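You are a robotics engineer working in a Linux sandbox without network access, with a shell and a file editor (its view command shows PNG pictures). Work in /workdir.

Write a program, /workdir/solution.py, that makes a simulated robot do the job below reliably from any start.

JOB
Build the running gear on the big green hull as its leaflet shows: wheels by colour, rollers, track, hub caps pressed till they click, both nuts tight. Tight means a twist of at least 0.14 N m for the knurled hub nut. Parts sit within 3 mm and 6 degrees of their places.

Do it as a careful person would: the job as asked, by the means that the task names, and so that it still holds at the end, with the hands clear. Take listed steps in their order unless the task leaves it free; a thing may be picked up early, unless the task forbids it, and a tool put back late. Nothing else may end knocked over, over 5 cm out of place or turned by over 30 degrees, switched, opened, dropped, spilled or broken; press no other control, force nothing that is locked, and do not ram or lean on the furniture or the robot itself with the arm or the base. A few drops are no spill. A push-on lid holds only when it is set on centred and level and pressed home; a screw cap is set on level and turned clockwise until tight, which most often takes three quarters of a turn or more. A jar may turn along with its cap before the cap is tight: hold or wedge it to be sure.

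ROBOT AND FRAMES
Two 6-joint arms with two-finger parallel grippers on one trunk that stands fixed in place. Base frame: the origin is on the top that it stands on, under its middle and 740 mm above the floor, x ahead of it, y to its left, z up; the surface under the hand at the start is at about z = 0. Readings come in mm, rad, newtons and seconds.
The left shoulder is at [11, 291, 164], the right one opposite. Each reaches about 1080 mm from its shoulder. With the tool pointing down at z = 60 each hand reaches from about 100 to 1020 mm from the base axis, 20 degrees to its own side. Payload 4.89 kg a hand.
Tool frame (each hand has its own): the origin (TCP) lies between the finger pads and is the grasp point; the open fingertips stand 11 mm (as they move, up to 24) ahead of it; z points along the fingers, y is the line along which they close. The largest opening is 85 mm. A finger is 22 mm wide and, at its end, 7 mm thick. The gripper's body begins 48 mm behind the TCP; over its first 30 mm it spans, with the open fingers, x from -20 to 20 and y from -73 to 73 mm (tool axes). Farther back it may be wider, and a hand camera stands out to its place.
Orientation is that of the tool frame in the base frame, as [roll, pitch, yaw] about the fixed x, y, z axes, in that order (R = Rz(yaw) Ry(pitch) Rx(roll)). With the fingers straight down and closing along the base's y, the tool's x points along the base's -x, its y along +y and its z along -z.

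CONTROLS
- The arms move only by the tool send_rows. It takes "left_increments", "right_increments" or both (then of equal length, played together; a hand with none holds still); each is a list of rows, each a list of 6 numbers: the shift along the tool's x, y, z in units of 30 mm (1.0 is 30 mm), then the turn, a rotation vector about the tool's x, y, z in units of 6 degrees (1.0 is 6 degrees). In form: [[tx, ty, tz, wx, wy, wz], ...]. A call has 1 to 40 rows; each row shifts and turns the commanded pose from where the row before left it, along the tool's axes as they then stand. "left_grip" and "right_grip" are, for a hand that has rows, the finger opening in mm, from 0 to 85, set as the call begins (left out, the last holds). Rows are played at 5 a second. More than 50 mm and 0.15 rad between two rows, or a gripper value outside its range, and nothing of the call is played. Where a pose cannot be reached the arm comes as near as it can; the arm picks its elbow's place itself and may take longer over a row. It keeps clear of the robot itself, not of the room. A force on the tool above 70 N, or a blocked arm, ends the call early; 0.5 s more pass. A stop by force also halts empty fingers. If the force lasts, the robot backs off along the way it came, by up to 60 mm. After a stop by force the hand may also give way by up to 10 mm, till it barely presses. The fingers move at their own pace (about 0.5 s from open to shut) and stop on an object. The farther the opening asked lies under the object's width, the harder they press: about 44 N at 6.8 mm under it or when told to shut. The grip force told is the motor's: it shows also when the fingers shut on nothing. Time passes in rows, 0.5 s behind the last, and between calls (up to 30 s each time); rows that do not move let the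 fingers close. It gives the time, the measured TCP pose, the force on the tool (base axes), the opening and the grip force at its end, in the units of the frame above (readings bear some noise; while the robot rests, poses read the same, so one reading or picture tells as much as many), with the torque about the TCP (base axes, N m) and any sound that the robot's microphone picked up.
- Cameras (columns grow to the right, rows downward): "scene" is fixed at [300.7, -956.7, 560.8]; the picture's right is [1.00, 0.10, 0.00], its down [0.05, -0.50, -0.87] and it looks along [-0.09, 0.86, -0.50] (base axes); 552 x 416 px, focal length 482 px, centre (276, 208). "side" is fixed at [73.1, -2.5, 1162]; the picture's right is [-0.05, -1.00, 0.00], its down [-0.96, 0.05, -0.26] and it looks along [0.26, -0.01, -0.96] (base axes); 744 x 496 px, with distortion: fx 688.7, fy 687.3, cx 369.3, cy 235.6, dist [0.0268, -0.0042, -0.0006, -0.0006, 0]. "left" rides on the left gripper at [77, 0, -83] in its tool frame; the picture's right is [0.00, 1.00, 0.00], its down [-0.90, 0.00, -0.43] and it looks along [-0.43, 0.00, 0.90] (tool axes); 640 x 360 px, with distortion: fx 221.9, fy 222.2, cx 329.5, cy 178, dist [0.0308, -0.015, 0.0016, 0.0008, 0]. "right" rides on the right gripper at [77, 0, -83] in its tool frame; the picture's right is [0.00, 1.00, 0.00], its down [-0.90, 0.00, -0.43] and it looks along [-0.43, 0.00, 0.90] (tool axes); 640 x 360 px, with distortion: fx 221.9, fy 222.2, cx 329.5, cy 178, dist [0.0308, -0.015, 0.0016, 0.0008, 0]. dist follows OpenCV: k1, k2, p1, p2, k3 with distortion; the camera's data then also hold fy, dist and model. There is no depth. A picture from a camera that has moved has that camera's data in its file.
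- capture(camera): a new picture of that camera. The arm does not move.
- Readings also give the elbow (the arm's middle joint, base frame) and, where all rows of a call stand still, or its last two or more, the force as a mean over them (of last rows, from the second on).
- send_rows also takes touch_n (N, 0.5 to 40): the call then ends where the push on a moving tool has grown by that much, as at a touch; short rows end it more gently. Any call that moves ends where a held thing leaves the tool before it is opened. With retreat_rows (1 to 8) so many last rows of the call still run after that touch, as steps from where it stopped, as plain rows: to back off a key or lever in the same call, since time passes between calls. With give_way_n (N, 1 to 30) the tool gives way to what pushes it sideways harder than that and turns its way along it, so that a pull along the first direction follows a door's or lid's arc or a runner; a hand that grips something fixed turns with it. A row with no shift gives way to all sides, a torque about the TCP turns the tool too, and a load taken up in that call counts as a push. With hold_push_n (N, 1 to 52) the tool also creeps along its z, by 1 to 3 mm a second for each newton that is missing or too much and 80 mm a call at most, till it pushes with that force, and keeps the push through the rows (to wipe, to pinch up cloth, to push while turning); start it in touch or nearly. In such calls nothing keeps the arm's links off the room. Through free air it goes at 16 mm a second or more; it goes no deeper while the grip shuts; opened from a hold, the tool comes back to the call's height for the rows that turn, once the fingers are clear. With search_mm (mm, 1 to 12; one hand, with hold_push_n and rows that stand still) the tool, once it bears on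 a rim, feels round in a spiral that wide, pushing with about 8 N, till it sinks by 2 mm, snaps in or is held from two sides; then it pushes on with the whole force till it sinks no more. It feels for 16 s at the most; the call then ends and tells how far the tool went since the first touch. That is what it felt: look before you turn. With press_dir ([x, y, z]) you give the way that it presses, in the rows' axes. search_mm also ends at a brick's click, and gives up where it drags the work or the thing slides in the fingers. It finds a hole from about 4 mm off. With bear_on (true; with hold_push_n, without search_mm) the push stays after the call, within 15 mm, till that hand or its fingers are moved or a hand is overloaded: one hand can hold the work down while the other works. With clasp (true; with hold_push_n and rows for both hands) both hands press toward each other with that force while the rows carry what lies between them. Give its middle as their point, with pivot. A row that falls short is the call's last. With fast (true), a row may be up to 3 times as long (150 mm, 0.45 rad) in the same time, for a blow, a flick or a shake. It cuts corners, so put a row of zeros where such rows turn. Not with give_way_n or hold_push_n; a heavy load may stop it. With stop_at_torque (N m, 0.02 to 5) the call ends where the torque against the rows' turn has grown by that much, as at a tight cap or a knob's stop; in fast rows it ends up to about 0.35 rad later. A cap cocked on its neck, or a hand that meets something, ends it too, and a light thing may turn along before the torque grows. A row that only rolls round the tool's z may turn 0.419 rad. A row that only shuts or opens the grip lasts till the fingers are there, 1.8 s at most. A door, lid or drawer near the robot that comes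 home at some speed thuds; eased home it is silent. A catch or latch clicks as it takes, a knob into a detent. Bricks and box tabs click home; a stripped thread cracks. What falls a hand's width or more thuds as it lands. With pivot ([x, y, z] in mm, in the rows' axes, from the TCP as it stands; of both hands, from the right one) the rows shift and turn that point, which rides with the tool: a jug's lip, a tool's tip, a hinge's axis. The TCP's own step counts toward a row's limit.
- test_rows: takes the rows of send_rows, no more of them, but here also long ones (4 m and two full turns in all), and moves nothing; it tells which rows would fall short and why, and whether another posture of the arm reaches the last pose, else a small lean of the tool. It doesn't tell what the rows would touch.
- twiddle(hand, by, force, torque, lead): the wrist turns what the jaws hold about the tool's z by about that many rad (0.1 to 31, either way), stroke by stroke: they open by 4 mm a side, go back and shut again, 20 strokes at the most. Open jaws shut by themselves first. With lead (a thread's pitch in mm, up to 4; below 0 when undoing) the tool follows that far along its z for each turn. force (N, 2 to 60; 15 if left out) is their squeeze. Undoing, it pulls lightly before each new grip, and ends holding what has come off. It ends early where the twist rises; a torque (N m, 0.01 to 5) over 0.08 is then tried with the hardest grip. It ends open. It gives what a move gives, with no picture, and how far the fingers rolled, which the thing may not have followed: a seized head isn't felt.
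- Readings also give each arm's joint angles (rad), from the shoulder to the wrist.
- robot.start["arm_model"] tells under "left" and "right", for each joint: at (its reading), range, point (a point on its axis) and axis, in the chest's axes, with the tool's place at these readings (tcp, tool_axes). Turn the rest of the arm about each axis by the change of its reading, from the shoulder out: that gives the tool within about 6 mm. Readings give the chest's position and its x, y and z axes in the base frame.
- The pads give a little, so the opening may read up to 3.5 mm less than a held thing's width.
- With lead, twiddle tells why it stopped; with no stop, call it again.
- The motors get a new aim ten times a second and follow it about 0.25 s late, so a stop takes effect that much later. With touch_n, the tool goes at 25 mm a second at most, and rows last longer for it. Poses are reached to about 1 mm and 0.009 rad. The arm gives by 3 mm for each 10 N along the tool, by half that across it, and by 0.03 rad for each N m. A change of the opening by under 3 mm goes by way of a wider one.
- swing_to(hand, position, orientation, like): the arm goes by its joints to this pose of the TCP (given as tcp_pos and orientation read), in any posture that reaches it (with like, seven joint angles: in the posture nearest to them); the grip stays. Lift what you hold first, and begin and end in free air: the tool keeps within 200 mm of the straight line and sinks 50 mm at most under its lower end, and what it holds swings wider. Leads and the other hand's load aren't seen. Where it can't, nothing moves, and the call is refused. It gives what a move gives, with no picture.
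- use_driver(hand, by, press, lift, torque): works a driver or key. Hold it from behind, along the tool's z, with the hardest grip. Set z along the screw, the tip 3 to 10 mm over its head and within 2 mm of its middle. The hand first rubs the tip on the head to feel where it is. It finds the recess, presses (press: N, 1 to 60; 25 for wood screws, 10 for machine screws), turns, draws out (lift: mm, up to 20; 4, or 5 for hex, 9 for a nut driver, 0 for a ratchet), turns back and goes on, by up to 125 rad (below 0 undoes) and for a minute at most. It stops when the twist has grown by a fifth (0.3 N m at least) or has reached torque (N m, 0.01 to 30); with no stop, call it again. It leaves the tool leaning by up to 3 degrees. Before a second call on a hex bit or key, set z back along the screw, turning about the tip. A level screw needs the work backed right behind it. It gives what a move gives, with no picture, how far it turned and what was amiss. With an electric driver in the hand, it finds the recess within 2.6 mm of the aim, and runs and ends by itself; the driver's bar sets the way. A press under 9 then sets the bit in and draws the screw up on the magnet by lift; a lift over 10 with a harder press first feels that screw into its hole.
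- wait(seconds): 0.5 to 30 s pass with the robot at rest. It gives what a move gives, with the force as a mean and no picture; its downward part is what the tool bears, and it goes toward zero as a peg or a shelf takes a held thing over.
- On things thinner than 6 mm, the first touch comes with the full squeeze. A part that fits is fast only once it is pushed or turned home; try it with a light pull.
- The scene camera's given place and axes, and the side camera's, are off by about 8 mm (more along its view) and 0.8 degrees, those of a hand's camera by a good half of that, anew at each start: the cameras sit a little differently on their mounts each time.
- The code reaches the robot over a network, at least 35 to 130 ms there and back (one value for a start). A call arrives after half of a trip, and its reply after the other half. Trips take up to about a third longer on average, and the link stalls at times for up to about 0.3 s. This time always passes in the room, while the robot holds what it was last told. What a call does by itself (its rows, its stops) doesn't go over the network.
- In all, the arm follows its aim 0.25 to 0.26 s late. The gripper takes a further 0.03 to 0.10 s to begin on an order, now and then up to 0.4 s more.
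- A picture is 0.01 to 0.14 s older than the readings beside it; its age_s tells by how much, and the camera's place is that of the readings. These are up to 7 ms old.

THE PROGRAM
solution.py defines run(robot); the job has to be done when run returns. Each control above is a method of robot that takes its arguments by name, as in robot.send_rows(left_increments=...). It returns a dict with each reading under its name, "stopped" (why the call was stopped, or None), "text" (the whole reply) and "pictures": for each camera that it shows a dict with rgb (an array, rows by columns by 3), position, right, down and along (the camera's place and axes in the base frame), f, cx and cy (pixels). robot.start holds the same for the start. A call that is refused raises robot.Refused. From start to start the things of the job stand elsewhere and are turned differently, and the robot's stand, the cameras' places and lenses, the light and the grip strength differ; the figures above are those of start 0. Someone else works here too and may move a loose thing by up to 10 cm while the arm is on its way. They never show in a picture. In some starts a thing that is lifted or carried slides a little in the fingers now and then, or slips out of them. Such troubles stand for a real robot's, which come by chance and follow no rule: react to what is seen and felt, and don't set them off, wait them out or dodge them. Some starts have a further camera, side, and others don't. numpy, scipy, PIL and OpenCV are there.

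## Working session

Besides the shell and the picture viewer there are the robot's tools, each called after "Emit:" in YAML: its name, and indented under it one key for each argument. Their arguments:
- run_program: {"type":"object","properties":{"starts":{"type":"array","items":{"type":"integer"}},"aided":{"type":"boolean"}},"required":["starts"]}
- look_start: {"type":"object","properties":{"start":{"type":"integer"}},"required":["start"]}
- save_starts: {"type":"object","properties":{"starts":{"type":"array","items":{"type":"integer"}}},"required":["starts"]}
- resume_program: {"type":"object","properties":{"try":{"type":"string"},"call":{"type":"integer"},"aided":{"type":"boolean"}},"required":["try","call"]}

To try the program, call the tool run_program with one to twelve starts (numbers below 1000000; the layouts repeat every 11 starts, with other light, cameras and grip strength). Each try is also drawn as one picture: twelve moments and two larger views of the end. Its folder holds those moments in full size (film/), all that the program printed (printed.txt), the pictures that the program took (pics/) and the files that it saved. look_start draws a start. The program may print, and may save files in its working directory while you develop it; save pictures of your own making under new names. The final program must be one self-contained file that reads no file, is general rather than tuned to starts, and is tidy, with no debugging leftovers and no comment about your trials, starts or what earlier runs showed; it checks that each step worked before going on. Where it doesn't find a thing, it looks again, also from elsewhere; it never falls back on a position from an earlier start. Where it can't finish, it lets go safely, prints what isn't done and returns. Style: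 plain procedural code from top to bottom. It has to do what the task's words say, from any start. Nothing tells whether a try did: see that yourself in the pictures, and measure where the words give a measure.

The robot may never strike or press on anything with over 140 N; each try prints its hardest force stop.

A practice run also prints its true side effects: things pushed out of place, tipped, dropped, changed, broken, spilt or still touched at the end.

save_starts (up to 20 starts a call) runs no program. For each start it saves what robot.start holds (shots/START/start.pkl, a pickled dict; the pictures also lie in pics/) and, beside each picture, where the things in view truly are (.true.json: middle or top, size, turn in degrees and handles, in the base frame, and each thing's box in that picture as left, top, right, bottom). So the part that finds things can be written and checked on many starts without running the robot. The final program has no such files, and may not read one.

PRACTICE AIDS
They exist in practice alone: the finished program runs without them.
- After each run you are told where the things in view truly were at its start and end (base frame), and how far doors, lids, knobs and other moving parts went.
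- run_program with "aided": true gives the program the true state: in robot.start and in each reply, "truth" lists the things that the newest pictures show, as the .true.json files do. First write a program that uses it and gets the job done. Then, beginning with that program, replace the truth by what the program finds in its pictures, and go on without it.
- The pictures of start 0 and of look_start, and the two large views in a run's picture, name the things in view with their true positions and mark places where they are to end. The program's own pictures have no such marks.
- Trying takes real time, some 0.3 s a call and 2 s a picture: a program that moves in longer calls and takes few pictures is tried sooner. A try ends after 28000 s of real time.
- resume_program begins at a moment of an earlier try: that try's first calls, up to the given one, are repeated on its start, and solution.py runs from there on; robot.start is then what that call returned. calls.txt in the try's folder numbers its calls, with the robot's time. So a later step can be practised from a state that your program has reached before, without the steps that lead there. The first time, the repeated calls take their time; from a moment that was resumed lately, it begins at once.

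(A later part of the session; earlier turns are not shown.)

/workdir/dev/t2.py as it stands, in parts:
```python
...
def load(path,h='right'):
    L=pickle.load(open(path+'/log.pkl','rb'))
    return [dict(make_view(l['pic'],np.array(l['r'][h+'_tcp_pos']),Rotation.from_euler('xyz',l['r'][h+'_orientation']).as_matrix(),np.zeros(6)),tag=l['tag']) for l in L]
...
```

```bash
cd /workdir && cat dev/p3_vis.py
```

```text
# ---------------------------------------------------------------- cameras

def mounted(view, mount):
    """The view with its camera set on the tool; mount corrects the camera's turn (mrad) and place."""
    place, axes = view['tool']
    return dict(view, place=place + axes @ (CAMERA_PLACE + mount[3:]),
                axes=axes @ CAMERA_AXES @ Rotation.from_rotvec(mount[:3] / 1000).as_matrix())


def make_view(picture, reading, hand, mount):
    lens = np.array([[picture['f'], 0, picture['cx'] - .5], [0, picture.get('fy', picture['f']), picture['cy'] - .5],
                     [0, 0, 1]])
    soft = cv2.GaussianBlur(np.sqrt(picture['rgb'].astype(np.float32)), (0, 0), .6)
    pose, gap = read_pose(reading, hand), min(reading[hand + '_finger_gap'], 85)
    robot = [placed(pose[None], gripper_balls(gap))[0][gripper_balls(gap)[:, 0] < 20], arm_balls(hand, pose[None])[1][0]]
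    robot += [balls[0] for balls in arm_balls(OTHER[hand], read_pose(reading, OTHER[hand])[None])[:2]]
    view = dict(rgb=picture['rgb'], soft=soft, lens=lens, dist=np.array(picture.get('dist', np.zeros(5)), float),
                tool=(pose[:3], tool_axes(pose)), robot=np.vstack(robot))
    return mounted(view, mount)


def read_pose(reading, hand):
    """The measured pose, its yaw counted on through the wrist's turn."""
    axes = turn('xyz', np.degrees(reading[hand + '_orientation']))
    yaw, pitch, roll = Rotation.from_matrix(axes @ DOWN).as_euler('ZYX', degrees=True)
    joints = np.degrees(reading[hand + '_joint angles'])
    by_joints = (joints[0] - joints[-1]) * (1 if hand == 'right' else -1)
    return np.r_[reading[hand + '_tcp_pos'], by_joints + wrap(yaw - by_joints), pitch, roll]


def project(view, points):
    seen = (np.asarray(points, float) - view['place']) @ view['axes']
    depth = np.maximum(seen[..., 2], 1e-6)
    x, y = seen[..., 0] / depth, seen[..., 1] / depth
    r = np.minimum(x * x + y * y, 3.5)
    k1, k2, p1, p2 = view['dist'][:4]
    stretch = 1 + k1 * r + k2 * r * r
    bent = np.stack([x * stretch + 2 * p1 * x * y + p2 * (r + 2 * x * x),
                     y * stretch + p1 * (r + 2 * y * y) + 2 * p2 * x * y], -1)
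    bent[r >= 3.5] = -9
    return bent * np.diag(view['lens'])[:2] + view['lens'][:2, 2]


def in_picture(view, pixels, border):
    return ((pixels > border) & (pixels < np.array(view['rgb'].shape[1::-1]) - 1 - border)).all(-1)


def sight_lines(view, pixels):
    flat = cv2.undistortPointsIter(np.float64(pixels).reshape(-1, 1, 2), view['lens'], view['dist'], None, None,
                                   (3, 30, 1e-8)).reshape(-1, 2)
    return np.c_[flat, np.ones(len(flat))]


def sample(image, pixels):
    pixels = np.float32(pixels)
    return cv2.remap(image, pixels[..., 0], pixels[..., 1], cv2.INTER_LINEAR)


def behind_blocks(blocks, eye, points, margin):
    hidden = np.zeros(len(points), bool)
    for block in blocks:
        shear = np.array([[1, 0, 0], [0, 1, 0], [-block[6], 0, 1]])
        start, ray = eye @ shear, (points - eye) @ shear + 1e-9
        a, b = (block[0:6:2] - margin - start) / ray, (block[1:6:2] + margin - start) / ray
        hidden |= np.maximum(np.minimum(a, b).max(1), 0) < np.minimum(np.maximum(a, b).min(1), 1)
    return hidden


def behind_balls(balls, eye, points, margin):
    rays, centres = np.float32(unit(points - eye)), balls[:, :3] - eye
    far = np.linalg.norm(centres, axis=1)
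    cones = np.sqrt(np.maximum(far ** 2 - (balls[:, 3] + margin) ** 2, 1)) / far
    return ((rays @ np.float32(unit(centres)).T > np.float32(cones))
            & (far < np.linalg.norm(points - eye, axis=1)[:, None])).any(1)


def behind_posts(posts, eye, points, margin):
    posts, ray = np.reshape(posts, (-1, 5)), (points - eye)[:, None] + 1e-9
    a, b = (posts[:, 3] - margin - eye[2]) / ray[..., 2], (posts[:, 4] + margin - eye[2]) / ray[..., 2]
    first, last = np.minimum(a, b), np.minimum(np.maximum(a, b), 1)
    axis = posts[:, :2] - eye[:2]
    nearest = np.clip((axis * ray[..., :2]).sum(2) / (ray[..., :2] ** 2).sum(2), first, last)
    apart = np.linalg.norm(nearest[..., None] * ray[..., :2] - axis, axis=2)
    return ((first < last) & (apart < posts[:, 2] + margin)).any(1)


def behind_furniture(job, eye, points, margin):
    hidden = behind_blocks(CAMERA_POST, eye, points, margin)
    for frame, blocks in ((job['hull'], HULL_BLOCKS), (job['bench'], BENCH_BLOCKS)):
        hidden |= behind_blocks(blocks, to_frame(frame, eye), to_frame(frame, points), margin)
    return hidden


def calibrate(views):
    """The camera's mount that best agrees with the features matched between views; None if they are too few."""
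    sift, features = cv2.SIFT_create(1500, contrastThreshold=.012, enable_precise_upscale=True), []
    for view in views:
        keys, marks = sift.detectAndCompute(cv2.cvtColor(view['rgb'], cv2.COLOR_RGB2GRAY), None)
        lines = sight_lines(view, [key.pt for key in keys])
        free = ~behind_balls(view['robot'], view['place'], view['place'] + 300 * lines @ view['axes'].T, 8)
        features.append((lines[free], np.sqrt(marks[free] / marks[free].sum(1, keepdims=True))))
    pairs = []
    for a in range(len(views)):
        for b in range(a):
            if np.linalg.norm(views[a]['place'] - views[b]['place']) > 60:
                alike = features[a][1] @ features[b][1].T
                mate = alike.argmax(1)
                second, first = (1.000001 - np.partition(alike, -2, axis=1)[:, -2:]).T
                for i in np.nonzero((alike.argmax(0)[mate] == np.arange(len(mate))) & (first < .64 * second))[0]:
                    pairs.append([a, b, *features[a][0][i], *features[b][0][mate[i]]])

    def off_line(mount, pairs):
        cameras = [mounted(view, mount) for view in views]
        places, axes = np.array([c['place'] for c in cameras]), np.array([c['axes'] for c in cameras])
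        a, b = pairs[:, :2].T.astype(int)
        u, w = np.einsum('nij,nj->ni', axes[a], pairs[:, 2:5]), np.einsum('nij,nj->ni', axes[b], pairs[:, 5:8])
        base = places[b] - places[a]
        slopes = np.c_[np.einsum('nji,nj->ni', axes[a], np.cross(w, base))[:, :2],
                       np.einsum('nji,nj->ni', axes[b], np.cross(base, u))[:, :2]]
        return views[0]['lens'][0, 0] * (base * np.cross(u, w)).sum(1) / np.linalg.norm(slopes, axis=1)

    mount, pairs = np.zeros(6), np.array(pairs)
    for scale in (4, 1.5, .6, .3):
        pairs = pairs[abs(off_line(mount, pairs)) < 5 * scale] if len(pairs) else pairs
        if len(pairs) < 200:
            return None
        mount = least_squares(off_line, mount, args=(pairs,), loss='cauchy', f_scale=scale).x
    return mount


# ---------------------------------------------------------------- fitting outlines to pictures

def circle_edge(centre, radius, angles):
    c, s = np.cos(angles), np.sin(angles)
    return np.c_[centre + radius * np.c_[c, s, 0 * c], -s, c, 0 * c]


def straight_edge(a, b, count):
    a, b = np.array(a, float), np.array(b, float)
    return np.c_[a + (b - a) * ((np.arange(count) + .5) / count)[:, None], np.tile(unit(b - a), (count, 1))]


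def post_edges(post, eye, spacing=2.):
    """Where an upright cylinder stands out against its background: points and directions along the edge."""
    x, y, radius, low, high = post
    away = np.array([x, y]) - eye[:2]
    heading, far = np.arctan2(away[1], away[0]), np.linalg.norm(away)
    angles = np.linspace(-np.pi, np.pi, max(12, int(2 * np.pi * radius / spacing)), endpoint=False)
    facing = radius + far * np.cos(angles) < 0
    edges = [circle_edge([x, y, high], radius, heading + angles[~facing]),
             circle_edge([x, y, low], radius, heading + angles[facing])]
    if far > 2 * radius and high - low > 6:
        for angle in heading + np.array([1, -1]) * np.arccos(-radius / far):
            side = x + radius * np.cos(angle), y + radius * np.sin(angle)
            edges.append(straight_edge([*side, low + 1], [*side, high - 1], int((high - low) / spacing / 1.5)))
    return np.vstack(edges)


def find_edges(view, edges, reach):
    """Looks across each expected edge: where the picture's edge lies, its normal and how much to trust it."""
    pixels = project(view, edges[:, :3])
    along = unit(project(view, edges[:, :3] + .1 * edges[:, 3:]) - pixels)
    normal, steps = along[:, ::-1] * [-1, 1], np.arange(-reach - 1, reach + 1.01, .25)
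    grid = pixels[:, None] + steps[:, None] * normal[:, None]
    profile = sum(sample(view['soft'], grid + k * along[:, None]) for k in (-1, 0, 1)) / 3
    slope, steps = np.linalg.norm(profile[:, 4:] - profile[:, :-4], axis=2), steps[2:-2]
    peak = (slope[:, 1:-1] >= slope[:, :-2]) & (slope[:, 1:-1] >= slope[:, 2:])
    best, rows = (slope[:, 1:-1] * peak / (1 + (steps[1:-1] / reach) ** 2)).argmax(1) + 1, np.arange(len(edges))
    around = np.clip(best[:, None] + np.arange(-4, 5), 0, len(steps) - 1)
    weight = np.maximum(slope[rows[:, None], around] - .6 * slope[rows, best, None], 1e-9)
    shift = (weight * steps[around]).sum(1) / weight.sum(1)
    return pixels + shift[:, None] * normal, normal, np.minimum(slope[rows, best] / .8, 1) * peak[rows, best - 1]


def in_sight(view, edges):
    keep = in_picture(view, project(view, edges[:, :3]), 6)
    return edges[keep & ~behind_balls(view['robot'], view['place'], edges[:, :3], 2)]


def fit_outline(sights, move, spread, reaches):
    """Fits the shift that move(shift, points) applies to the edges of sights, [(view, edges)].

    spread is how large each number of the shift may be expected to be.  Returns the shift and the share of the
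    edges that were met in the pictures.
    """
    sights, shift = [(view, edges) for view, edges in sights if len(edges) > 5], np.zeros(len(spread))
    if not sights:
        return shift, 0

    def look(edges, view, reach):
        points = move(shift, edges[:, :3])
        return find_edges(view, np.c_[points, move(shift, edges[:, :3] + edges[:, 3:]) - points], reach)

    def misses(trial):
        return np.concatenate([((project(view, move(trial, edges[:, :3])) - pixels) * normal).sum(1)
                               for (view, edges), (pixels, normal, _) in zip(sights, found)])

    def cost(trial):
        miss = misses(trial) / (.15 * reach + .15)
        return np.r_[np.sqrt(trust) * miss / (1 + miss * miss) ** .35, trial / np.array(spread)]

    for reach in reaches:
        found = [look(edges, view, reach) for view, edges in sights]
        trust = np.concatenate([f[2] for f in found])
        shift = least_squares(lambda x: cost(x - 1), shift + 1, method='lm', max_nfev=60).x - 1
    return shift, np.mean((abs(misses(shift)) < .8) & (trust > .3))


def slide_about(pivot):
    """A move for fit_outline: along x and y, and about the upright through the pivot."""
    def move(shift, points):
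        return to_base(np.r_[pivot[:2] + shift[:2], shift[2]], points - [*pivot[:2], 0])
    return move


# ---------------------------------------------------------------- finding the hull

def spot_hull(view):
    """The hull's frame, roughly, from the green top of its side, and how well it matches."""
    step = 3.
    xs, ys = np.arange(200, 650, step), np.arange(-950, 500, step)
    grid = np.dstack([*np.meshgrid(xs, ys, indexing='ij'), np.full((len(xs), len(ys)), HULL_TOP)])
    light = np.log(cv2.GaussianBlur(view['rgb'], (0, 0), .8).astype(np.float32) + 8)
    green = light[..., 1] - (light[..., 0] + light[..., 2]) / 2
    green = sample(np.clip((green - np.median(green)) / .08, 0, 1), project(view, grid))
    best = (-1, None)
    for yaw in np.arange(-20, 21, 1.):
        inside = np.zeros((81, 161), np.uint8)
        outline = to_base(np.array([0, 0, yaw]), HULL_OUTLINE) / step + [40, 80]
        cv2.fillPoly(inside, [np.int32(np.round(outline[:, ::-1] * 16))], 1, shift=4)
        rim = cv2.dilate(inside, np.ones((11, 11))) - inside
        match = cv2.filter2D(green, -1, np.float32(inside / inside.sum() - rim / rim.sum()), borderType=0)
        i, j = np.unravel_index(match.argmax(), match.shape)
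        if match[i, j] > best[0]:
            best = (match[i, j], np.array([xs[i], ys[j], yaw]))
    return best[1], best[0]


def hull_edges(job, view, held=()):
    """The edges of the hull and of the round parts on it that this view should show."""
    eye, posts = view['place'], np.array(hull_posts(job))
    corners = to_base(job['hull'], np.c_[HULL_OUTLINE, np.full(len(HULL_OUTLINE), HULL_TOP)])
    edges = [straight_edge(corners[0], corners[-1], 60), straight_edge(corners[0], corners[1], 6),
             straight_edge(corners[-2], corners[-1], 6)]
    edges += [post_edges(post - [0, 0, 0, 0, 3 * (post[2] == 3)], eye)[slice(None) if post[2] > 3 else slice(12, None)]
              for post in posts if post[2] >= 3]
    edges = in_sight(view, np.vstack(edges))
    return edges[~behind_posts(posts, eye, edges[:, :3], -.3) & ~behind_posts(held, eye, edges[:, :3], 2)]


def fit_hull(job, views, reaches, held=()):
    """The hull's frame as these views show it, and the share of its edges that they confirm."""
    shift, share = fit_outline([(view, hull_edges(job, view, held)) for view in views], slide_about(job['hull']),
                               [2, 2, .5], reaches)
    return job['hull'] + shift, share


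# ---------------------------------------------------------------- finding loose parts

def table_plan(job, view):
    """The view drawn down onto the table: its tint against the bare table, how unlike it that is, what is in sight."""
    eye = view['place']
    step = max(.7, eye[2] / 280)
    low, high = job['bench'][:2] + TABLE[0], job['bench'][:2] + TABLE[1]
    low, high = np.maximum(low + 3, eye[:2] - 1.3 * eye[2] - 40), np.minimum(high - 3, eye[:2] + 1.3 * eye[2] + 40)
    xs, ys = (low[k] + step * np.arange(max(3, int((high[k] - low[k]) / step / 3)) * 3) for k in (0, 1))
    grid = np.dstack([*np.meshgrid(xs, ys, indexing='ij'), np.zeros((len(xs), len(ys)))])
    pixels = project(view, grid)
    light = np.log(sample(view['rgb'], pixels).astype(np.float32) + 4)
    coarse = grid[1::3, 1::3].reshape(-1, 3)
    free = in_picture(view, pixels[1::3, 1::3], 3).ravel()
    free[free] = ~(behind_furniture(job, eye, coarse[free], 2) | behind_balls(view['robot'], eye, coarse[free], 2)
                   | behind_blocks(np.array([[-23, 46, -197, 197, 140, 186, 0]]), to_frame(job['hull'], eye),
                                   to_frame(job['hull'], coarse[free]), 0))
    free = free.reshape(len(xs) // 3, len(ys) // 3)
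    bare = light[1::3, 1::3]
    blueness = bare[..., 2] - bare[..., 0]
    plain = free & (blueness > .08) & (blueness < .55) & (bare[..., 1] > np.log(45))
    if plain.sum() < 50:
        return None
    usual = np.median(bare[plain], 0)
    plain &= abs(blueness - usual[2] + usual[0]) < .12
    for width in (40, 20):
        weight = cv2.GaussianBlur(np.float32(plain), (0, 0), width / step / 3)[..., None]
        local = (cv2.GaussianBlur(bare * plain[..., None], (0, 0), width / step / 3) + .01 * usual) / (weight + .01)
        plain &= (bare - local).mean(2) > -.35
    tint = light - cv2.resize(np.float32(local), None, fx=3, fy=3)
    hue = np.hypot(tint[..., 2] - tint[..., 0], 1.5 * tint[..., 1] - .75 * (tint[..., 0] + tint[..., 2]))
    odd = np.clip(np.maximum((hue - .06) / .2, (-tint.mean(2) - .3) / .4), 0, 1)
    free = np.kron(free, np.ones((3, 3), bool))
    return dict(view=view, origin=low, step=step, tint=tint, odd=np.float32(odd * free), free=np.float32(free))


def plan_cells(plan, points):
    """The cells (column, row) of the plan at which these points appear."""
    eye = plan['view']['place']
    below = eye[:2] + (points[..., :2] - eye[:2]) * (eye[2] / (eye[2] - points[..., 2:]))
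    return ((below - plan['origin']) / plan['step'])[..., ::-1]


def match_shape(plan, shape, spot):
    """Slides the silhouette of an upright part round a spot: the best match and the place of its foot."""
    angles, size = np.radians(np.arange(0, 360, 15)), int(62 / plan['step'])
    middle = np.r_[spot, SHAPES[shape][-1][2] / 2]
    centre = plan_cells(plan, middle)
    rims = np.vstack([circle_edge([*spot, z], r, angles)[:, :3] for r, low, high in SHAPES[shape] for z in (low, high)])
    outline = plan_cells(plan, rims) - centre
    half = int(abs(outline).max() + 5 / plan['step'])
    inside = np.zeros((2 * half + 1,) * 2, np.uint8)
    cv2.fillConvexPoly(inside, cv2.convexHull(np.int32(np.round((outline + half) * 16))), 1, shift=4)
    depth, apart = (cv2.distanceTransform(m, cv2.DIST_L2, 3) * plan['step'] for m in (inside, 1 - inside))
    inner, rim = np.float32((depth > 1.2) * (1 + 3 * (depth < 5))), np.float32((apart > 1.2) & (apart < 5))
    size = 2 * (half + int(10 / plan['step'])) + 1
    odd, free = (cv2.getRectSubPix(plan[key], (size, size), tuple(map(float, centre))) for key in ('odd', 'free'))
    odd_in, free_in, odd_rim, free_rim = (cv2.matchTemplate(image, mask / mask.sum(), cv2.TM_CCORR)
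                                          for mask in (inner, rim) for image in (odd, free))
    match = odd_in / np.maximum(free_in, .75) - odd_rim / np.maximum(free_rim, .1) - np.maximum(.6 - free_rim, 0)
    match = cv2.GaussianBlur(match, (0, 0), .8)
    i, j = np.unravel_index(match.argmax(), match.shape)
    eye = plan['view']['place']
    return match[i, j], np.r_[spot + (np.array([i, j]) - len(match) // 2) * plan['step'] * (1 - middle[2] / eye[2]), 0]


def name_by_colour(shape, tint):
    """The kind of part that has this shape and this tint against the table, or None."""
    shade, warmth, green = tint.mean(), tint[0] - tint[2], tint[1] - (tint[0] + tint[2]) / 2
    if shape == 'wheel':
        if warmth < -.12:
            return 'idler'
        if green > .12 and warmth < 1.1:
            return 'green wheel'
        if warmth > .95 and green < -.15:
            return 'drive wheel'
        if warmth > .5 and shade > -.5:
            return 'tan wheel'
        return 'dark wheel' if warmth < .5 and shade < -.45 else None
    if shape == 'nut':
        return 'nut' if warmth > .9 and green > 0 else None
    if shape == 'cap':
        return 'cap' if .15 < warmth < .7 and shade > -.15 else None
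    return 'roller' if warmth < .5 and shade < -.15 else None


def top_tint(plan, shape, at):
    radius, _, top = SHAPES[shape][-1]
    face = np.vstack([circle_edge(at + [0, 0, top], radius * k, np.radians(np.arange(0, 360, 20)))[:, :3]
                      for k in (.55, .7, .8)])
    cells = plan_cells(plan, face)[None]
    return np.median(sample(plan['tint'], cells)[0], 0)


def see_parts(plan):
    """The round parts that stand on the table in this plan."""
    depth = cv2.distanceTransform(np.uint8(cv2.medianBlur(plan['odd'], 5) > .5), cv2.DIST_L2, 5) * plan['step']
    width = 2 * int(8 / plan['step']) + 1
    peaks = np.argwhere((depth >= cv2.dilate(depth, np.ones((width, width)))) & (depth > 3.5) & (depth < 34))
    eye, tried, parts = plan['view']['place'], [], []
    for i, j in peaks[np.argsort(-depth[tuple(peaks.T)])]:
        below = plan['origin'] + plan['step'] * np.array([i, j])
        if any(np.linalg.norm(below - other) < 10 for other in tried):
            continue
        tried.append(below)
        for shape in SHAPES:
            if .4 < depth[i, j] / SHAPES[shape][0][0] < 1.7:
                match, at = match_shape(plan, shape, below + (eye[:2] - below) * SHAPES[shape][-1][2] / 2 / eye[2])
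                kind = name_by_colour(shape, top_tint(plan, shape, at)) if match > .55 else None
                if kind:
                    parts.append(dict(kind=kind, at=at, match=match, range=np.linalg.norm(at - eye)))
    kept = []
    for part in sorted(parts, key=lambda part: -part['match']):
        if not any(overlap(part, other) for other in kept):
            kept.append(part)
    return kept


def overlap(a, b):
    reach = sum(WIDTH[SHAPE_OF[thing['kind']]] for thing in (a, b)) / 2
    return np.linalg.norm(a['at'][:2] - b['at'][:2]) < .8 * reach


def see_track(plan):
    """The track, if this plan shows most of it."""
    scale, eye = 2.5 / plan['step'], plan['view']['place']
    dark = plan['odd'] * (plan['tint'].mean(2) < -.45)
    dark = cv2.dilate(np.float32(dark), np.ones((2, 2)))
    dark = cv2.resize(dark, None, fx=1 / scale, fy=1 / scale, interpolation=cv2.INTER_AREA)
    grow, best = eye[2] / (eye[2] - TRACK_HEIGHT / 2), (0, None, None)
    lines = [(track_line(radius, 4)[0][:, :2], weight) for radius, weight in ((20.5, 1), (7, -.5), (34, -.5))]
    for yaw in np.arange(-90, 90, 1.5):
        stencil = np.zeros((181, 181), np.float32)
        for line, weight in lines:
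            cells = np.int32(np.round(to_base(np.array([0, 0, yaw]), line) * grow / 2.5 + 90))
            np.add.at(stencil, tuple(cells.T), weight / len(cells))
        for flip in (0, 180):
            match = cv2.filter2D(dark, -1, stencil[::-1, ::-1].copy() if flip else stencil, borderType=0)
            i, j = np.unravel_index(match.argmax(), match.shape)
            if match[i, j] > best[0]:
                best = (match[i, j], plan['origin'] + (np.array([i, j]) + .5) * 2.5 - plan['step'] / 2, yaw + flip)
    match, below, yaw = best
    if match < .45:
        return None
    at = np.r_[eye[:2] + (below - eye[:2]) / grow, 0]
    return dict(kind='track', at=at, yaw=yaw, match=match, range=np.linalg.norm(at - eye))


def track_edges(thing, view):
    """Of each stretch of the track, the foot of the side that faces the camera and the top of the other side."""
    frame, edges = np.r_[thing['at'][:2], thing['yaw']], []
    for radius, outward in ((TRACK_OUTSIDE, 1), (TRACK_INSIDE, -1)):
        points, along = track_line(radius, 4)
        normal = outward * along[:, [1, 0, 2]] * [1, -1, 0]
        facing = ((to_frame(frame, view['place']) - points) * normal).sum(1) > 0
        points[:, 2] = thing['at'][2] + np.where(facing, 0, TRACK_HEIGHT)
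        edges.append(np.c_[to_base(frame, points), to_base(frame * [0, 0, 1], along)])
    return np.vstack(edges)


def thing_edges(thing, view):
    if thing['kind'] == 'track':
        return in_sight(view, track_edges(thing, view))
    eye, posts = view['place'], np.array(posts_of(thing))
    edges = [post_edges(post, eye, 1.5) for post in posts[thing['kind'] == 'drive wheel':]]
    if SHAPE_OF[thing['kind']] in ('wheel', 'nut'):
        edges.append(circle_edge(posts[-1, [0, 1, 4]], 3.6, np.radians(np.arange(0, 360, 12))))
    edges = in_sight(view, np.vstack(edges))
    return edges[~behind_posts(posts, eye, edges[:, :3], -.2)]


def measure(job, thing, views, reaches=(3, 1.5, 1.5)):
    """The thing at the place that its edges show, and the share of the edges that were met."""
    sights = []
    for view in views:
        edges = thing_edges(thing, view)
        sights.append((view, edges[~behind_furniture(job, view['place'], edges[:, :3], 1)]))
    is_track = thing['kind'] == 'track'
    shift, share = fit_outline(sights, slide_about(thing['at']), [3, 3, 1 if is_track else .01], reaches)
    moved = dict(thing, at=thing['at'] + [*shift[:2], 0])
    return dict(moved, yaw=thing['yaw'] + shift[2]) if is_track else moved, share
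```

```bash
cd /workdir && cat dev/off.py dev/truth.py dev/xp.py dev/lg.py dev/t12.py
```

```text
import sys,time,pickle,glob; sys.path.insert(0,'/workdir/dev')
exec(''.join(open(f).read() for f in sorted(glob.glob('/workdir/dev/p[0-9]_*.py'))))
from truth import *
np.set_printoptions(precision=2,suppress=True,linewidth=170)
K={'road':'wheel','idle':'idler','toot':'drive wheel','retu':'roller','hub ':'cap','moul':'track'}
def views_of(run,mounts):
    L=pickle.load(open(run+'/log.pkl','rb'))
    return [dict(make_view(l['pic'],l['r'],l.get('hand','right'),mounts if not isinstance(mounts,dict) else mounts[l['hand']]),tag=l['tag']) for l in L]
def mkjob(i,loose=False):
    job=dict(hull=np.array([383.,Y[i],0]),bench=np.array([383.,Y[i],0]),fitted=[],loose=[])
    if loose:
        col=iter(['dark wheel','green wheel','tan wheel']*2)
        job['loose']=[dict(kind=K[t['name'][:4]] if t['name'][:4]!='road' else next(col),at=np.r_[t['centre'][:2],0.],yaw=t['yaw']+90) for t in things(i)]
    return job
def draw(view,edges,sc=3):
    a=cv2.resize(view['rgb'][:,:,::-1],None,fx=sc,fy=sc,interpolation=2)
    for u in project(view,edges[:,:3]): cv2.circle(a,tuple(np.int32((u+.5)*sc)),1,(0,0,255),-1)
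    return a[::-1,::-1].copy()
M=pickle.load(open('/workdir/dev/mounts.pkl','rb'))
import json,glob,numpy as np
Y={0:-115,1:-515,2:-65,3:-215,4:-215,5:-115,6:-115,7:-115,8:-515,9:-515,10:-115}
def things(i):
    out={}
    for f in glob.glob('/workdir/shots/%d/pics/*.true.json'%i):
        for t in json.load(open(f))['things']: out[(t['name'],*t['centre'])]=t
    return list(out.values())
if __name__=='__main__':
  for i in range(11):
    T=things(i);print('L',i,Y[i],' '.join('%s(%d,%d)'%(t['name'].split()[0][:3],t['centre'][0]-383,t['centre'][1]-Y[i]) for t in T))
  print({(t['name'],tuple(t['size'])) for i in range(11) for t in things(i)})
import numpy as np, cv2, pickle
from scipy.spatial.transform import Rotation
np.set_printoptions(precision=1,suppress=True,linewidth=200)
DOWN=np.diag([-1.,1,-1]);S={'log':[]}
def axes(q): return Rotation.from_euler('ZYX',q[3:6],degrees=True).as_matrix()@DOWN
def tool(h):
    r=S['r'];return np.array(r[h+'_tcp_pos'],float),Rotation.from_euler('xyz',r[h+'_orientation']).as_matrix()
def now(h):
    p,R=tool(h);return np.r_[p,Rotation.from_matrix(R@DOWN).as_euler('ZYX',degrees=True)]
def show(w,h):
    r=S['r'];q=now(h)
    print(w,'t%.0f'%r['time'],q[:3],np.round(q[3:],2).tolist(),'F',r[h+'_ft_force'],'M',r[h+'_moment'],'g',r[h+'_finger_gap'],r[h+'_grasp_force'],r['stopped'] or '',{k:v for k,v in r.items() if not k.startswith(('left','right','chest','truth','pict','text','time','stopped','arm_m'))} or '')
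def send(h,rows,grip=None,**k):
    for i in range(0,len(rows),40):
        a={h+'_increments':[[float(v) for v in r] for r in rows[i:i+40]]}
        if grip is not None:a[h+'_grip']=grip
        S['r']=S['robot'].send_rows(**a,**k)
        if S['r']['stopped']:break
def go(h,*goals,grip=None,step=35,still=0,**k):
    q=now(h);rows=[]
    for g in goals:
        g=np.r_[g,np.zeros(6-len(g))].astype(float)
        n=int(max(1,np.ceil(np.linalg.norm(g[:3]-q[:3])/step),np.ceil(np.linalg.norm(g[3:]-q[3:])/7)))
        for i in range(n):
            a,b=q+(g-q)*i/n,q+(g-q)*(i+1)/n;Ra=axes(a)
            rows.append([*(Ra.T@(b[:3]-a[:3])/30),*(Rotation.from_matrix(Ra.T@axes(b)).as_rotvec(degrees=True)/6)])
        q=g
    send(h,rows+[[0]*6]*still,grip,**k)
def shift(h,d,n=1,still=0,grip=None,**k):
    R=tool(h)[1];send(h,[[*(R.T@np.array(d,float)/30/n),0,0,0]]*n+[[0]*6]*still,grip,**k)
def settle(h,g,n=2,say=False):
    for i in range(n):
        go(h,g,still=2)
        if say:show(' settle',h)
def grip(h,g,n=1): send(h,[[0]*6]*n,g)
def shot(h,tag=''):
    c=S['robot'].capture(camera=h)
    S['log'].append(dict(tag=tag,hand=h,pic=c['pictures'][h],r={k:v for k,v in S['r'].items() if k not in('pictures','truth')}))
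def begin(robot): S['robot']=robot;S['r']=robot.start
def save(): pickle.dump(S['log'],open('log.pkl','wb'))
import sys,pickle,cv2,numpy as np
# lg.py run cols scale crop(x0,x1,y0,y1 in rotated picture) idx-or-tag...
L=pickle.load(open(sys.argv[1]+'/log.pkl','rb'));cols=int(sys.argv[2]);sc=float(sys.argv[3]);x0,x1,y0,y1=map(int,sys.argv[4].split(','))
sel=[]
for a in sys.argv[5:]:
    if a.isdigit(): sel.append(int(a))
    elif a.replace(':','').isdigit(): sel+=list(range(*map(int,a.split(':'))))
    else: sel+=[i for i,l in enumerate(L) if a in l['tag']]
ims=[]
for i in sel:
    im=L[i]['pic']['rgb'][::-1,::-1,::-1];im=np.clip(im*(210/np.percentile(im,90)),0,255).astype(np.uint8)[y0:y1,x0:x1]
    im=cv2.resize(im,None,fx=sc,fy=sc,interpolation=2);cv2.putText(im,'%d %s'%(i,L[i]['tag']),(4,16),0,.55,(0,255,255),1);ims.append(im)
while len(ims)%cols: ims.append(ims[0]*0)
cv2.imwrite('v/a.png',np.vstack([np.hstack(ims[i:i+cols]) for i in range(0,len(ims),cols)]))
import sys,time; sys.path.insert(0,'dev')
exec(open('dev/p1_head.py').read()+open('dev/p2_geo.py').read())
from truth import *
np.set_printoptions(precision=1,suppress=True,linewidth=170)
K={'road':'dark wheel','idle':'idler','toot':'drive wheel','retu':'roller','hub ':'cap','moul':'track'}
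def mkjob(i):
    return dict(hull=np.array([383.,Y[i],0]),bench=np.array([383.,Y[i],0]),fitted=[],loose=[dict(kind=K[t['name'][:4]],at=np.r_[t['centre'][:2],0.],yaw=t['yaw']+90) for t in things(i)])
def grasp_poses(thing,yaw,tilt,off=0):
    shape=SHAPE_OF[thing['kind']];a=np.radians(yaw);t=np.radians(tilt)
    d=np.c_[np.cos(a),np.sin(a),0*a];q=np.c_[0*d,yaw,tilt,0*yaw]
    tip=thing['at']+d*(-7*np.clip(tilt/20,-1,1)+off)[:,None]+np.c_[0*a,0*a,FINGERTIP_HEIGHT[shape]+11*abs(np.sin(t))]
    q[:,:3]=tip-fingertip(WIDTH[shape])*tool_axes(q)[:,:,2];return q
if __name__=='__main__':
  for i in range(11):
    job=mkjob(i);out=[]
    for th in job['loose']:
        shape=SHAPE_OF[th['kind']];res=[]
        for hand in ('right','left'):
            if shape=='track': yaw,tilt,off=(a.ravel() for a in np.meshgrid(th['yaw']+90+np.arange(-3,3)*180,np.arange(-30,31,10.),np.arange(-80,81,20.)))
            else: yaw,tilt=(a.ravel() for a in np.meshgrid(np.arange(-180,250,10.)*(1 if hand=='right' else -1),np.arange(-40,41,5.)));off=0*yaw
            q=grasp_poses(th,yaw,tilt,off);gap=min(85,WIDTH[shape]+14)
            c=clearance(job,hand,q,gap,th)
            best=np.argsort(-(np.minimum(c,12)-abs(tilt)*.1-abs(off)*.03))[:40]
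            for k in best:
                if c[k]>0:c[k]=min(c[k],clearance(job,hand,q[k]+np.arange(15,230,15)[:,None]*[0,0,1,0,0,0],gap,th).min())
            k=best[(np.minimum(c,12)-abs(tilt)*.1-abs(off)*.03)[best].argmax()];res.append((c[k],yaw[k],tilt[k],off[k]))
        if res[0][0]<8 or res[0][2]!=0 or res[0][3]!=0: print(i,th['kind'],th['at'][:2],'R %.0f yaw %.0f tilt %.0f off %.0f'%res[0],'| L %.0f yaw %.0f tilt %.0f off %.0f'%res[1] if res[1][0]>0 else '')
```

View /workdir/start0/pics/000_side.png

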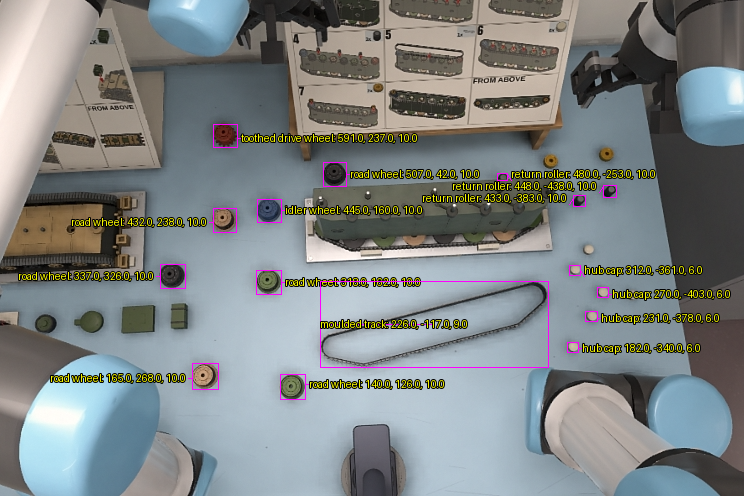

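View /workdir/start0/pics/000_scene.png

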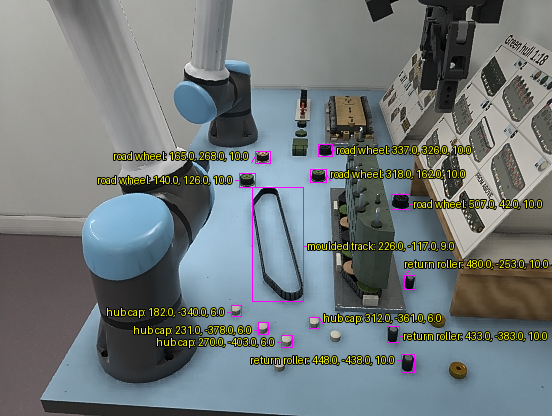

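```bash
cd /workdir && python3 dev/truth.py && cat dev/t16.py dev/t17.py dev/e2.py dev/e4.py && python3 -c "
import pickle
L=pickle.load(open('runs/006_start0/log.pkl','rb'));print([(i,l['tag']) for i,l in enumerate(L)])
L=pickle.load(open('runs/004_start0/log.pkl','rb'));print([(i,l['tag']) for i,l in enumerate(L)])
"
```

```text
L 0 -115 roa(-46,441) roa(-243,241) roa(49,353) roa(124,157) roa(-65,277) roa(-218,383) idl(62,275) too(208,352) ret(97,-138) ret(65,-323) ret(50,-268) mou(-157,-2) hub(-201,-225) hub(-152,-263) hub(-113,-288) hub(-71,-246)
L 1 -515 roa(-209,257) roa(-234,332) roa(-93,310) roa(34,262) roa(-30,250) roa(-232,422) idl(164,263) too(40,415) ret(-79,-231) ret(22,-289) ret(-21,-248) mou(-143,2) hub(-228,-118) hub(-287,-256) hub(-232,-211) hub(-104,-295)
L 2 -65 roa(-46,418) roa(-113,259) roa(73,422) roa(49,273) roa(-34,279) roa(-213,272) idl(239,274) too(229,345) ret(-80,-209) ret(112,-197) ret(64,-349) mou(-176,8) hub(-150,-217) hub(-98,-300) hub(-192,-346) hub(57,-309)
L 3 -215 roa(101,335) roa(-99,197) roa(-3,340) roa(45,263) roa(-119,299) roa(-197,348) idl(179,292) too(105,417) ret(54,-247) ret(2,-252) ret(118,-382) mou(-208,14) hub(-104,-235) hub(-161,-216) hub(-13,-333) hub(-129,-99)
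L 4 -215 roa(-49,381) roa(-141,282) roa(89,346) roa(48,271) roa(-49,262) roa(-212,332) idl(253,304) too(192,392) ret(133,-164) ret(7,-323) ret(2,-276) mou(-121,15) hub(-73,-286) hub(-218,-175) hub(-263,-319) hub(-106,-243)
L 5 -115 roa(-66,354) roa(-189,266) roa(72,405) roa(117,257) roa(64,319) roa(-111,274) idl(265,274) too(162,384) ret(71,-268) ret(120,-201) ret(83,-319) mou(-176,28) hub(-113,-228) hub(24,-329) hub(-195,-261) hub(-72,-237)
L 6 -115 roa(-50,341) roa(-273,187) roa(-42,444) roa(73,294) roa(-93,274) roa(-162,333) idl(211,280) too(68,393) ret(113,-204) ret(59,-254) ret(70,-363) mou(-110,25) hub(-213,-141) hub(-119,-217) hub(-135,-282) hub(-157,-198)
L 7 -115 roa(-27,431) roa(-167,270) roa(22,345) roa(131,164) roa(-58,293) roa(-256,325) idl(107,278) too(206,313) ret(9,-241) ret(-5,-327) ret(98,-309) mou(-103,1) hub(-177,-177) hub(-133,-322) hub(-206,-319) hub(-122,-254)
L 8 -515 roa(-40,345) roa(-193,226) roa(34,369) roa(51,290) roa(-83,282) roa(-158,352) idl(178,314) too(102,442) ret(84,-294) ret(-99,-259) ret(108,-359) mou(-110,38) hub(-258,-264) hub(-189,-332) hub(-118,-342) hub(-100,-221)
L 9 -515 roa(-47,375) roa(-115,291) roa(87,422) roa(121,283) roa(-30,263) roa(-255,334) idl(295,263) too(190,338) ret(-88,-226) ret(12,-275) ret(65,-349) mou(-152,19) hub(-235,-200) hub(-145,-298) hub(-279,-328) hub(-69,-109)
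L 10 -115 roa(-43,369) roa(-319,214) roa(-54,453) roa(17,279) roa(-156,262) roa(-246,277) idl(149,268) too(194,339) ret(127,-172) ret(52,-314) ret(96,-259) mou(-192,-76) hub(-89,-56) hub(-71,-222) hub(-108,-300) hub(-65,-128)
{('moulded track', (391.0, 66.0, 17.0)), ('return roller', (16.0, 16.0, 20.0)), ('hub cap', (16.0, 16.0, 12.0)), ('road wheel', (41.0, 41.0, 20.0)), ('idler wheel', (41.0, 41.0, 20.0)), ('toothed drive wheel', (41.0, 41.0, 20.0))}
exec(open('dev/off.py').read())
from multiprocessing import Pool
cv2.setNumThreads(1)
def one(i):
    V=views_of('runs/005_start%d'%i,M[i][1]);job=mkjob(i);T=mkjob(i,1)['loose'];out=[];tm=np.zeros(3)
    for k in range(len(V)):
        t=time.time();plan=table_plan(job,V[k]);t1=time.time()
        if plan is None: continue
        P=see_parts(plan);t2=time.time()
        tr=see_track(plan) if k in(13,15,16) else None;tm+=[t1-t,t2-t1,time.time()-t2]
        for p in P+([tr] if tr else []):
            q,share=measure(job,p,[V[k]])
            near=min(T,key=lambda t:np.linalg.norm(t['at']-p['at']));d=np.linalg.norm(near['at']-p['at'])
            out.append(dict(p,i=i,k=k,share=share,fine=q,true=near if d<15 else None,tint=top_tint(plan,SHAPE_OF[p['kind']],p['at']) if p is not tr else None))
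    return out,tm
if __name__=='__main__':
    R=Pool(2).map(one,range(11));pickle.dump(R,open('/tmp/R.pkl','wb'));print(R[0][1]/19)
    D=[d for r in R for d in r[0]]
    for kind in SHAPE_OF:
        A=[d for d in D if d['kind']==kind];G=[d for d in A if d['true']]
        print(kind,len(A),len(G),'wrong',sum(d['true']['kind']!=kind for d in G),'match',np.percentile([d['match'] for d in A],[0,5,50]),'share',np.percentile([d['share'] for d in A],[0,5,50]))
        if G: print('   err',np.percentile([np.linalg.norm(d['at']-d['true']['at']) for d in G],[50,95,100]),np.percentile([np.linalg.norm(d['fine']['at']-d['true']['at']) for d in G],[50,95,100]))
        if kind!='track':
            t=np.array([d['tint'] for d in A]);f=np.c_[t.mean(1),t[:,0]-t[:,2],t[:,1]-(t[:,0]+t[:,2])/2];print('   tint',np.percentile(f,[0,2,50,98,100],axis=0).T.round(2).tolist())
    for i in range(11):
        cl=[]
        for d in R[i][0]:
            c=[c for c in cl if c[0]['kind']==d['kind'] and np.linalg.norm(c[0]['at']-d['at'])<12]
            c[0].append(d) if c else cl.append([d])
        print(i,len(cl),' '.join('%s:%d'%(c[0]['kind'][:4],len(c))+('' if c[0]['true'] or (len(c)>2 and c[0]['kind'] in('cap','nut')) else '(%d,%d k%d m%.2f s%.2f)'%(*(c[0]['at'][:2]-[383,Y[i]]),c[0]['k'],c[0]['match'],c[0]['share'])) for c in sorted(cl,key=lambda c:c[0]['kind'])))
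exec(open('dev/off.py').read())
job=mkjob(0);T=mkjob(0,1)['loose'];V=views_of('runs/006_start0',M[0][1]);W=views_of('runs/004_start0',M[0][1]);ims=[]
for v in [v for v in V if 'hover' in v['tag']]+[W[k] for k in (19,20,23,28,24,26,32,33)]:
    plan=table_plan(job,v)
    if plan is None: continue
    for p in see_parts(plan):
        if p['range']>200: continue
        q,share=measure(job,p,[v]);near=min(T,key=lambda t:np.linalg.norm(t['at']-p['at']))
        print(v['tag'],p['kind'],'%.2f %.2f'%(p['match'],share),(p['at']-near['at'])[:2],(q['at']-near['at'])[:2],int(p['range']))
        a=draw(v,thing_edges(q,v),5);u=(np.array([640,360])-project(v,q['at'][None]+[0,0,9])[0]-.5)*5
        ims.append(cv2.getRectSubPix(np.uint8(255*(a/255.)**.7),(380,380),tuple(map(float,u))))
ims=(ims+[ims[0]*0]*15)[:15]
cv2.imwrite('v/a.png',np.vstack([np.hstack(ims[i:i+5]) for i in (0,5,10)]))
def run(robot):
    begin(robot);h='right';H=np.array([383,-115.])
    try:
        for i in range(2):
            S['r']=robot.twiddle(hand=h,by=25,force=15,torque=.2,lead=1);show('tw',h);shot(h,'nut tw')
            if S['r']['stopped']: break
        print(S['r']['text'][-500:])
        S['r']=robot.twiddle(hand=h,by=2,force=15,torque=.2,lead=1);show('tw again',h)
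        grip(h,0,2);show('shut',h)
        for i in range(5):
            send(h,[[0,0,0,0,0,.25],[0]*6,[0]*6]);show('turn',h)
        send(h,[[0,0,0,0,0,-1.25],[0]*6,[0]*6]);show('back',h)
        grip(h,36,2);shift(h,(0,0,40),3,2);shot(h,'nut left')
        go(h,(383,-115,260,0),(383,-115,230,0),still=3)
        T=[]
        def rec(d,n=1):
            a=now(h);shift(h,d,n,3);T.append((d,now(h)-a,S['r']['right_joint angles']))
        for d in [(0,0,0)]+[(0,0,-2)]*3+[(.5,0,0)]*4+[(-.5,0,0)]*4+[(0,.5,0)]*4+[(0,-.5,0)]*4+[(0,0,-2)]*2+[(0,0,2)]*3+[(0,0,-2)]*3+[(0,0,20),(0,0,-20)]*2+[(0,.2,0)]*4:rec(d)
        pickle.dump(T,open('T.pkl','wb'))
    finally: save()
def run(robot):
    begin(robot);h='right';H=np.array([383,-115.])
    try:
        go('left',(380,150,330))
        go(h,(380,-60,430,90,-65),still=3)
        for yaw,g in ((0,85),(0,26),(90,85),(90,45),(90,26),(-90,45),(45,45)):
            go('left',(380,150,330,yaw),grip=g,still=5);shot(h,'%d %d'%(yaw,g))
        go('left',(400,250,420),(400,600,420),grip=85)
        go(h,(380,-60,330,0,0))
        def pick(p,yaw,opening,z,tag):
            go(h,(*now(h)[:2],260,now(h)[3]),(*p,260,yaw),(*p,z+60,yaw),grip=opening,still=2);shot(h,tag+' hover')
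            go(h,(*p,z,yaw),step=15,still=2);settle(h,(*p,z,yaw),1)
            grip(h,0,3);show(tag+' shut',h);shot(h,tag+' shut')
            go(h,(*p,260,yaw),still=3);shot(h,tag+' held')
        def probe(p,yaw,z,depth,off,tag,push=8,mm=4):
            g=(*(np.array(p)+off),z,yaw);settle(h,g,2)
            shift(h,(0,0,-depth),int(depth/3),touch_n=4);show(tag+str(off),h)
            send(h,[[0]*6]*2,hold_push_n=push,search_mm=mm);show('  search',h)
        pick((318,162),0,55,29,'green')
        p=H+(0,76.8);go(h,(*p,260,90),(*p,215,90),still=2)
        for off in ((0,2),(3,0),(-2.5,-2.5)):
            probe(p,90,214,45,off,'wheel');shot(h,'wheel')
            shift(h,(0,0,-30),10,touch_n=8);show('  down',h)
            if off[0]>=0: shift(h,(0,0,214-now(h)[2]),4)
        grip(h,44,2);shift(h,(0,0,40),3,2)
        pick((312,-361),0,36,27,'cap')
        go(h,(*p,260,0),(*p,215,0),still=2)
        probe(p,0,212,24,(2,1.5),'cap',20);shot(h,'cap')
        grip(h,26,2);shift(h,(0,0,40),3,2)
        pick((445,160),0,55,29,'idler')
        p=H+(22,173.5);go(h,(*p,260,60),(*p,215,60),still=2)
        settle(h,(*p,212,60));shift(h,(0,0,-4),2,touch_n=4);send(h,[[0]*6]*2,hold_push_n=8,search_mm=4);show('idler',h);shift(h,(0,0,-30),10,touch_n=8);show('  down',h)
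        grip(h,44,2);shift(h,(0,0,40),3,2)
        pick((518,-444),0,44,26,'nut')
        go(h,(*p,260,90),(*p,215,90),still=2)
        for off in ((0,0),(2,0),(-1.5,2)):
            probe(p,90,212,24,off,'nut');shot(h,'nut')
            if off[0]>=0: shift(h,(0,0,212-now(h)[2]),2)
        send(h,[[0,0,0,0,0,2.5]]*14,hold_push_n=4);show('turned',h)
        shift(h,(0,0,4),2,3);show('pull',h);shot(h,'nut pull')
    finally: save()
[(0, 'green hover'), (1, 'green open'), (2, 'green shut'), (3, 'green held'), (4, 'green over'), (5, 'green on'), (6, 'green let'), (7, 'green left'), (8, 'roller hover'), (9, 'roller open'), (10, 'roller shut'), (11, 'roller held'), (12, 'roller over'), (13, 'roller left'), (14, 'cap hover'), (15, 'cap open'), (16, 'cap shut'), (17, 'cap held'), (18, 'cap over'), (19, 'cap left'), (20, 'idler hover'), (21, 'idler open'), (22, 'idler shut'), (23, 'idler held'), (24, 'idler left'), (25, 'nut hover'), (26, 'nut open'), (27, 'nut shut'), (28, 'nut held'), (29, 'nut over'), (30, 'nut on'), (31, 'nut tw'), (32, 'nut tw'), (33, 'nut tw'), (34, 'nut left')]
[(0, ''), (1, ''), (2, ''), (3, ''), (4, ''), (5, ''), (6, ''), (7, ''), (8, ''), (9, ''), (10, ''), (11, ''), (12, ''), (13, ''), (14, ''), (15, ''), (16, ''), (17, ''), (18, ''), (19, ''), (20, ''), (21, ''), (22, ''), (23, ''), (24, ''), (25, ''), (26, ''), (27, ''), (28, ''), (29, ''), (30, ''), (31, ''), (32, ''), (33, ''), (34, '')]
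```

```bash
cd /workdir && python3 dev/lg.py runs/006_start0 3 1 0,640,0,360 0 1 3 4 5 7 11 12 13 17 18 19 28 29 34 && python3 -c "
import cv2;print(cv2.imread('v/a.png').shape)"
```

```text
(1800, 1920, 3)
```

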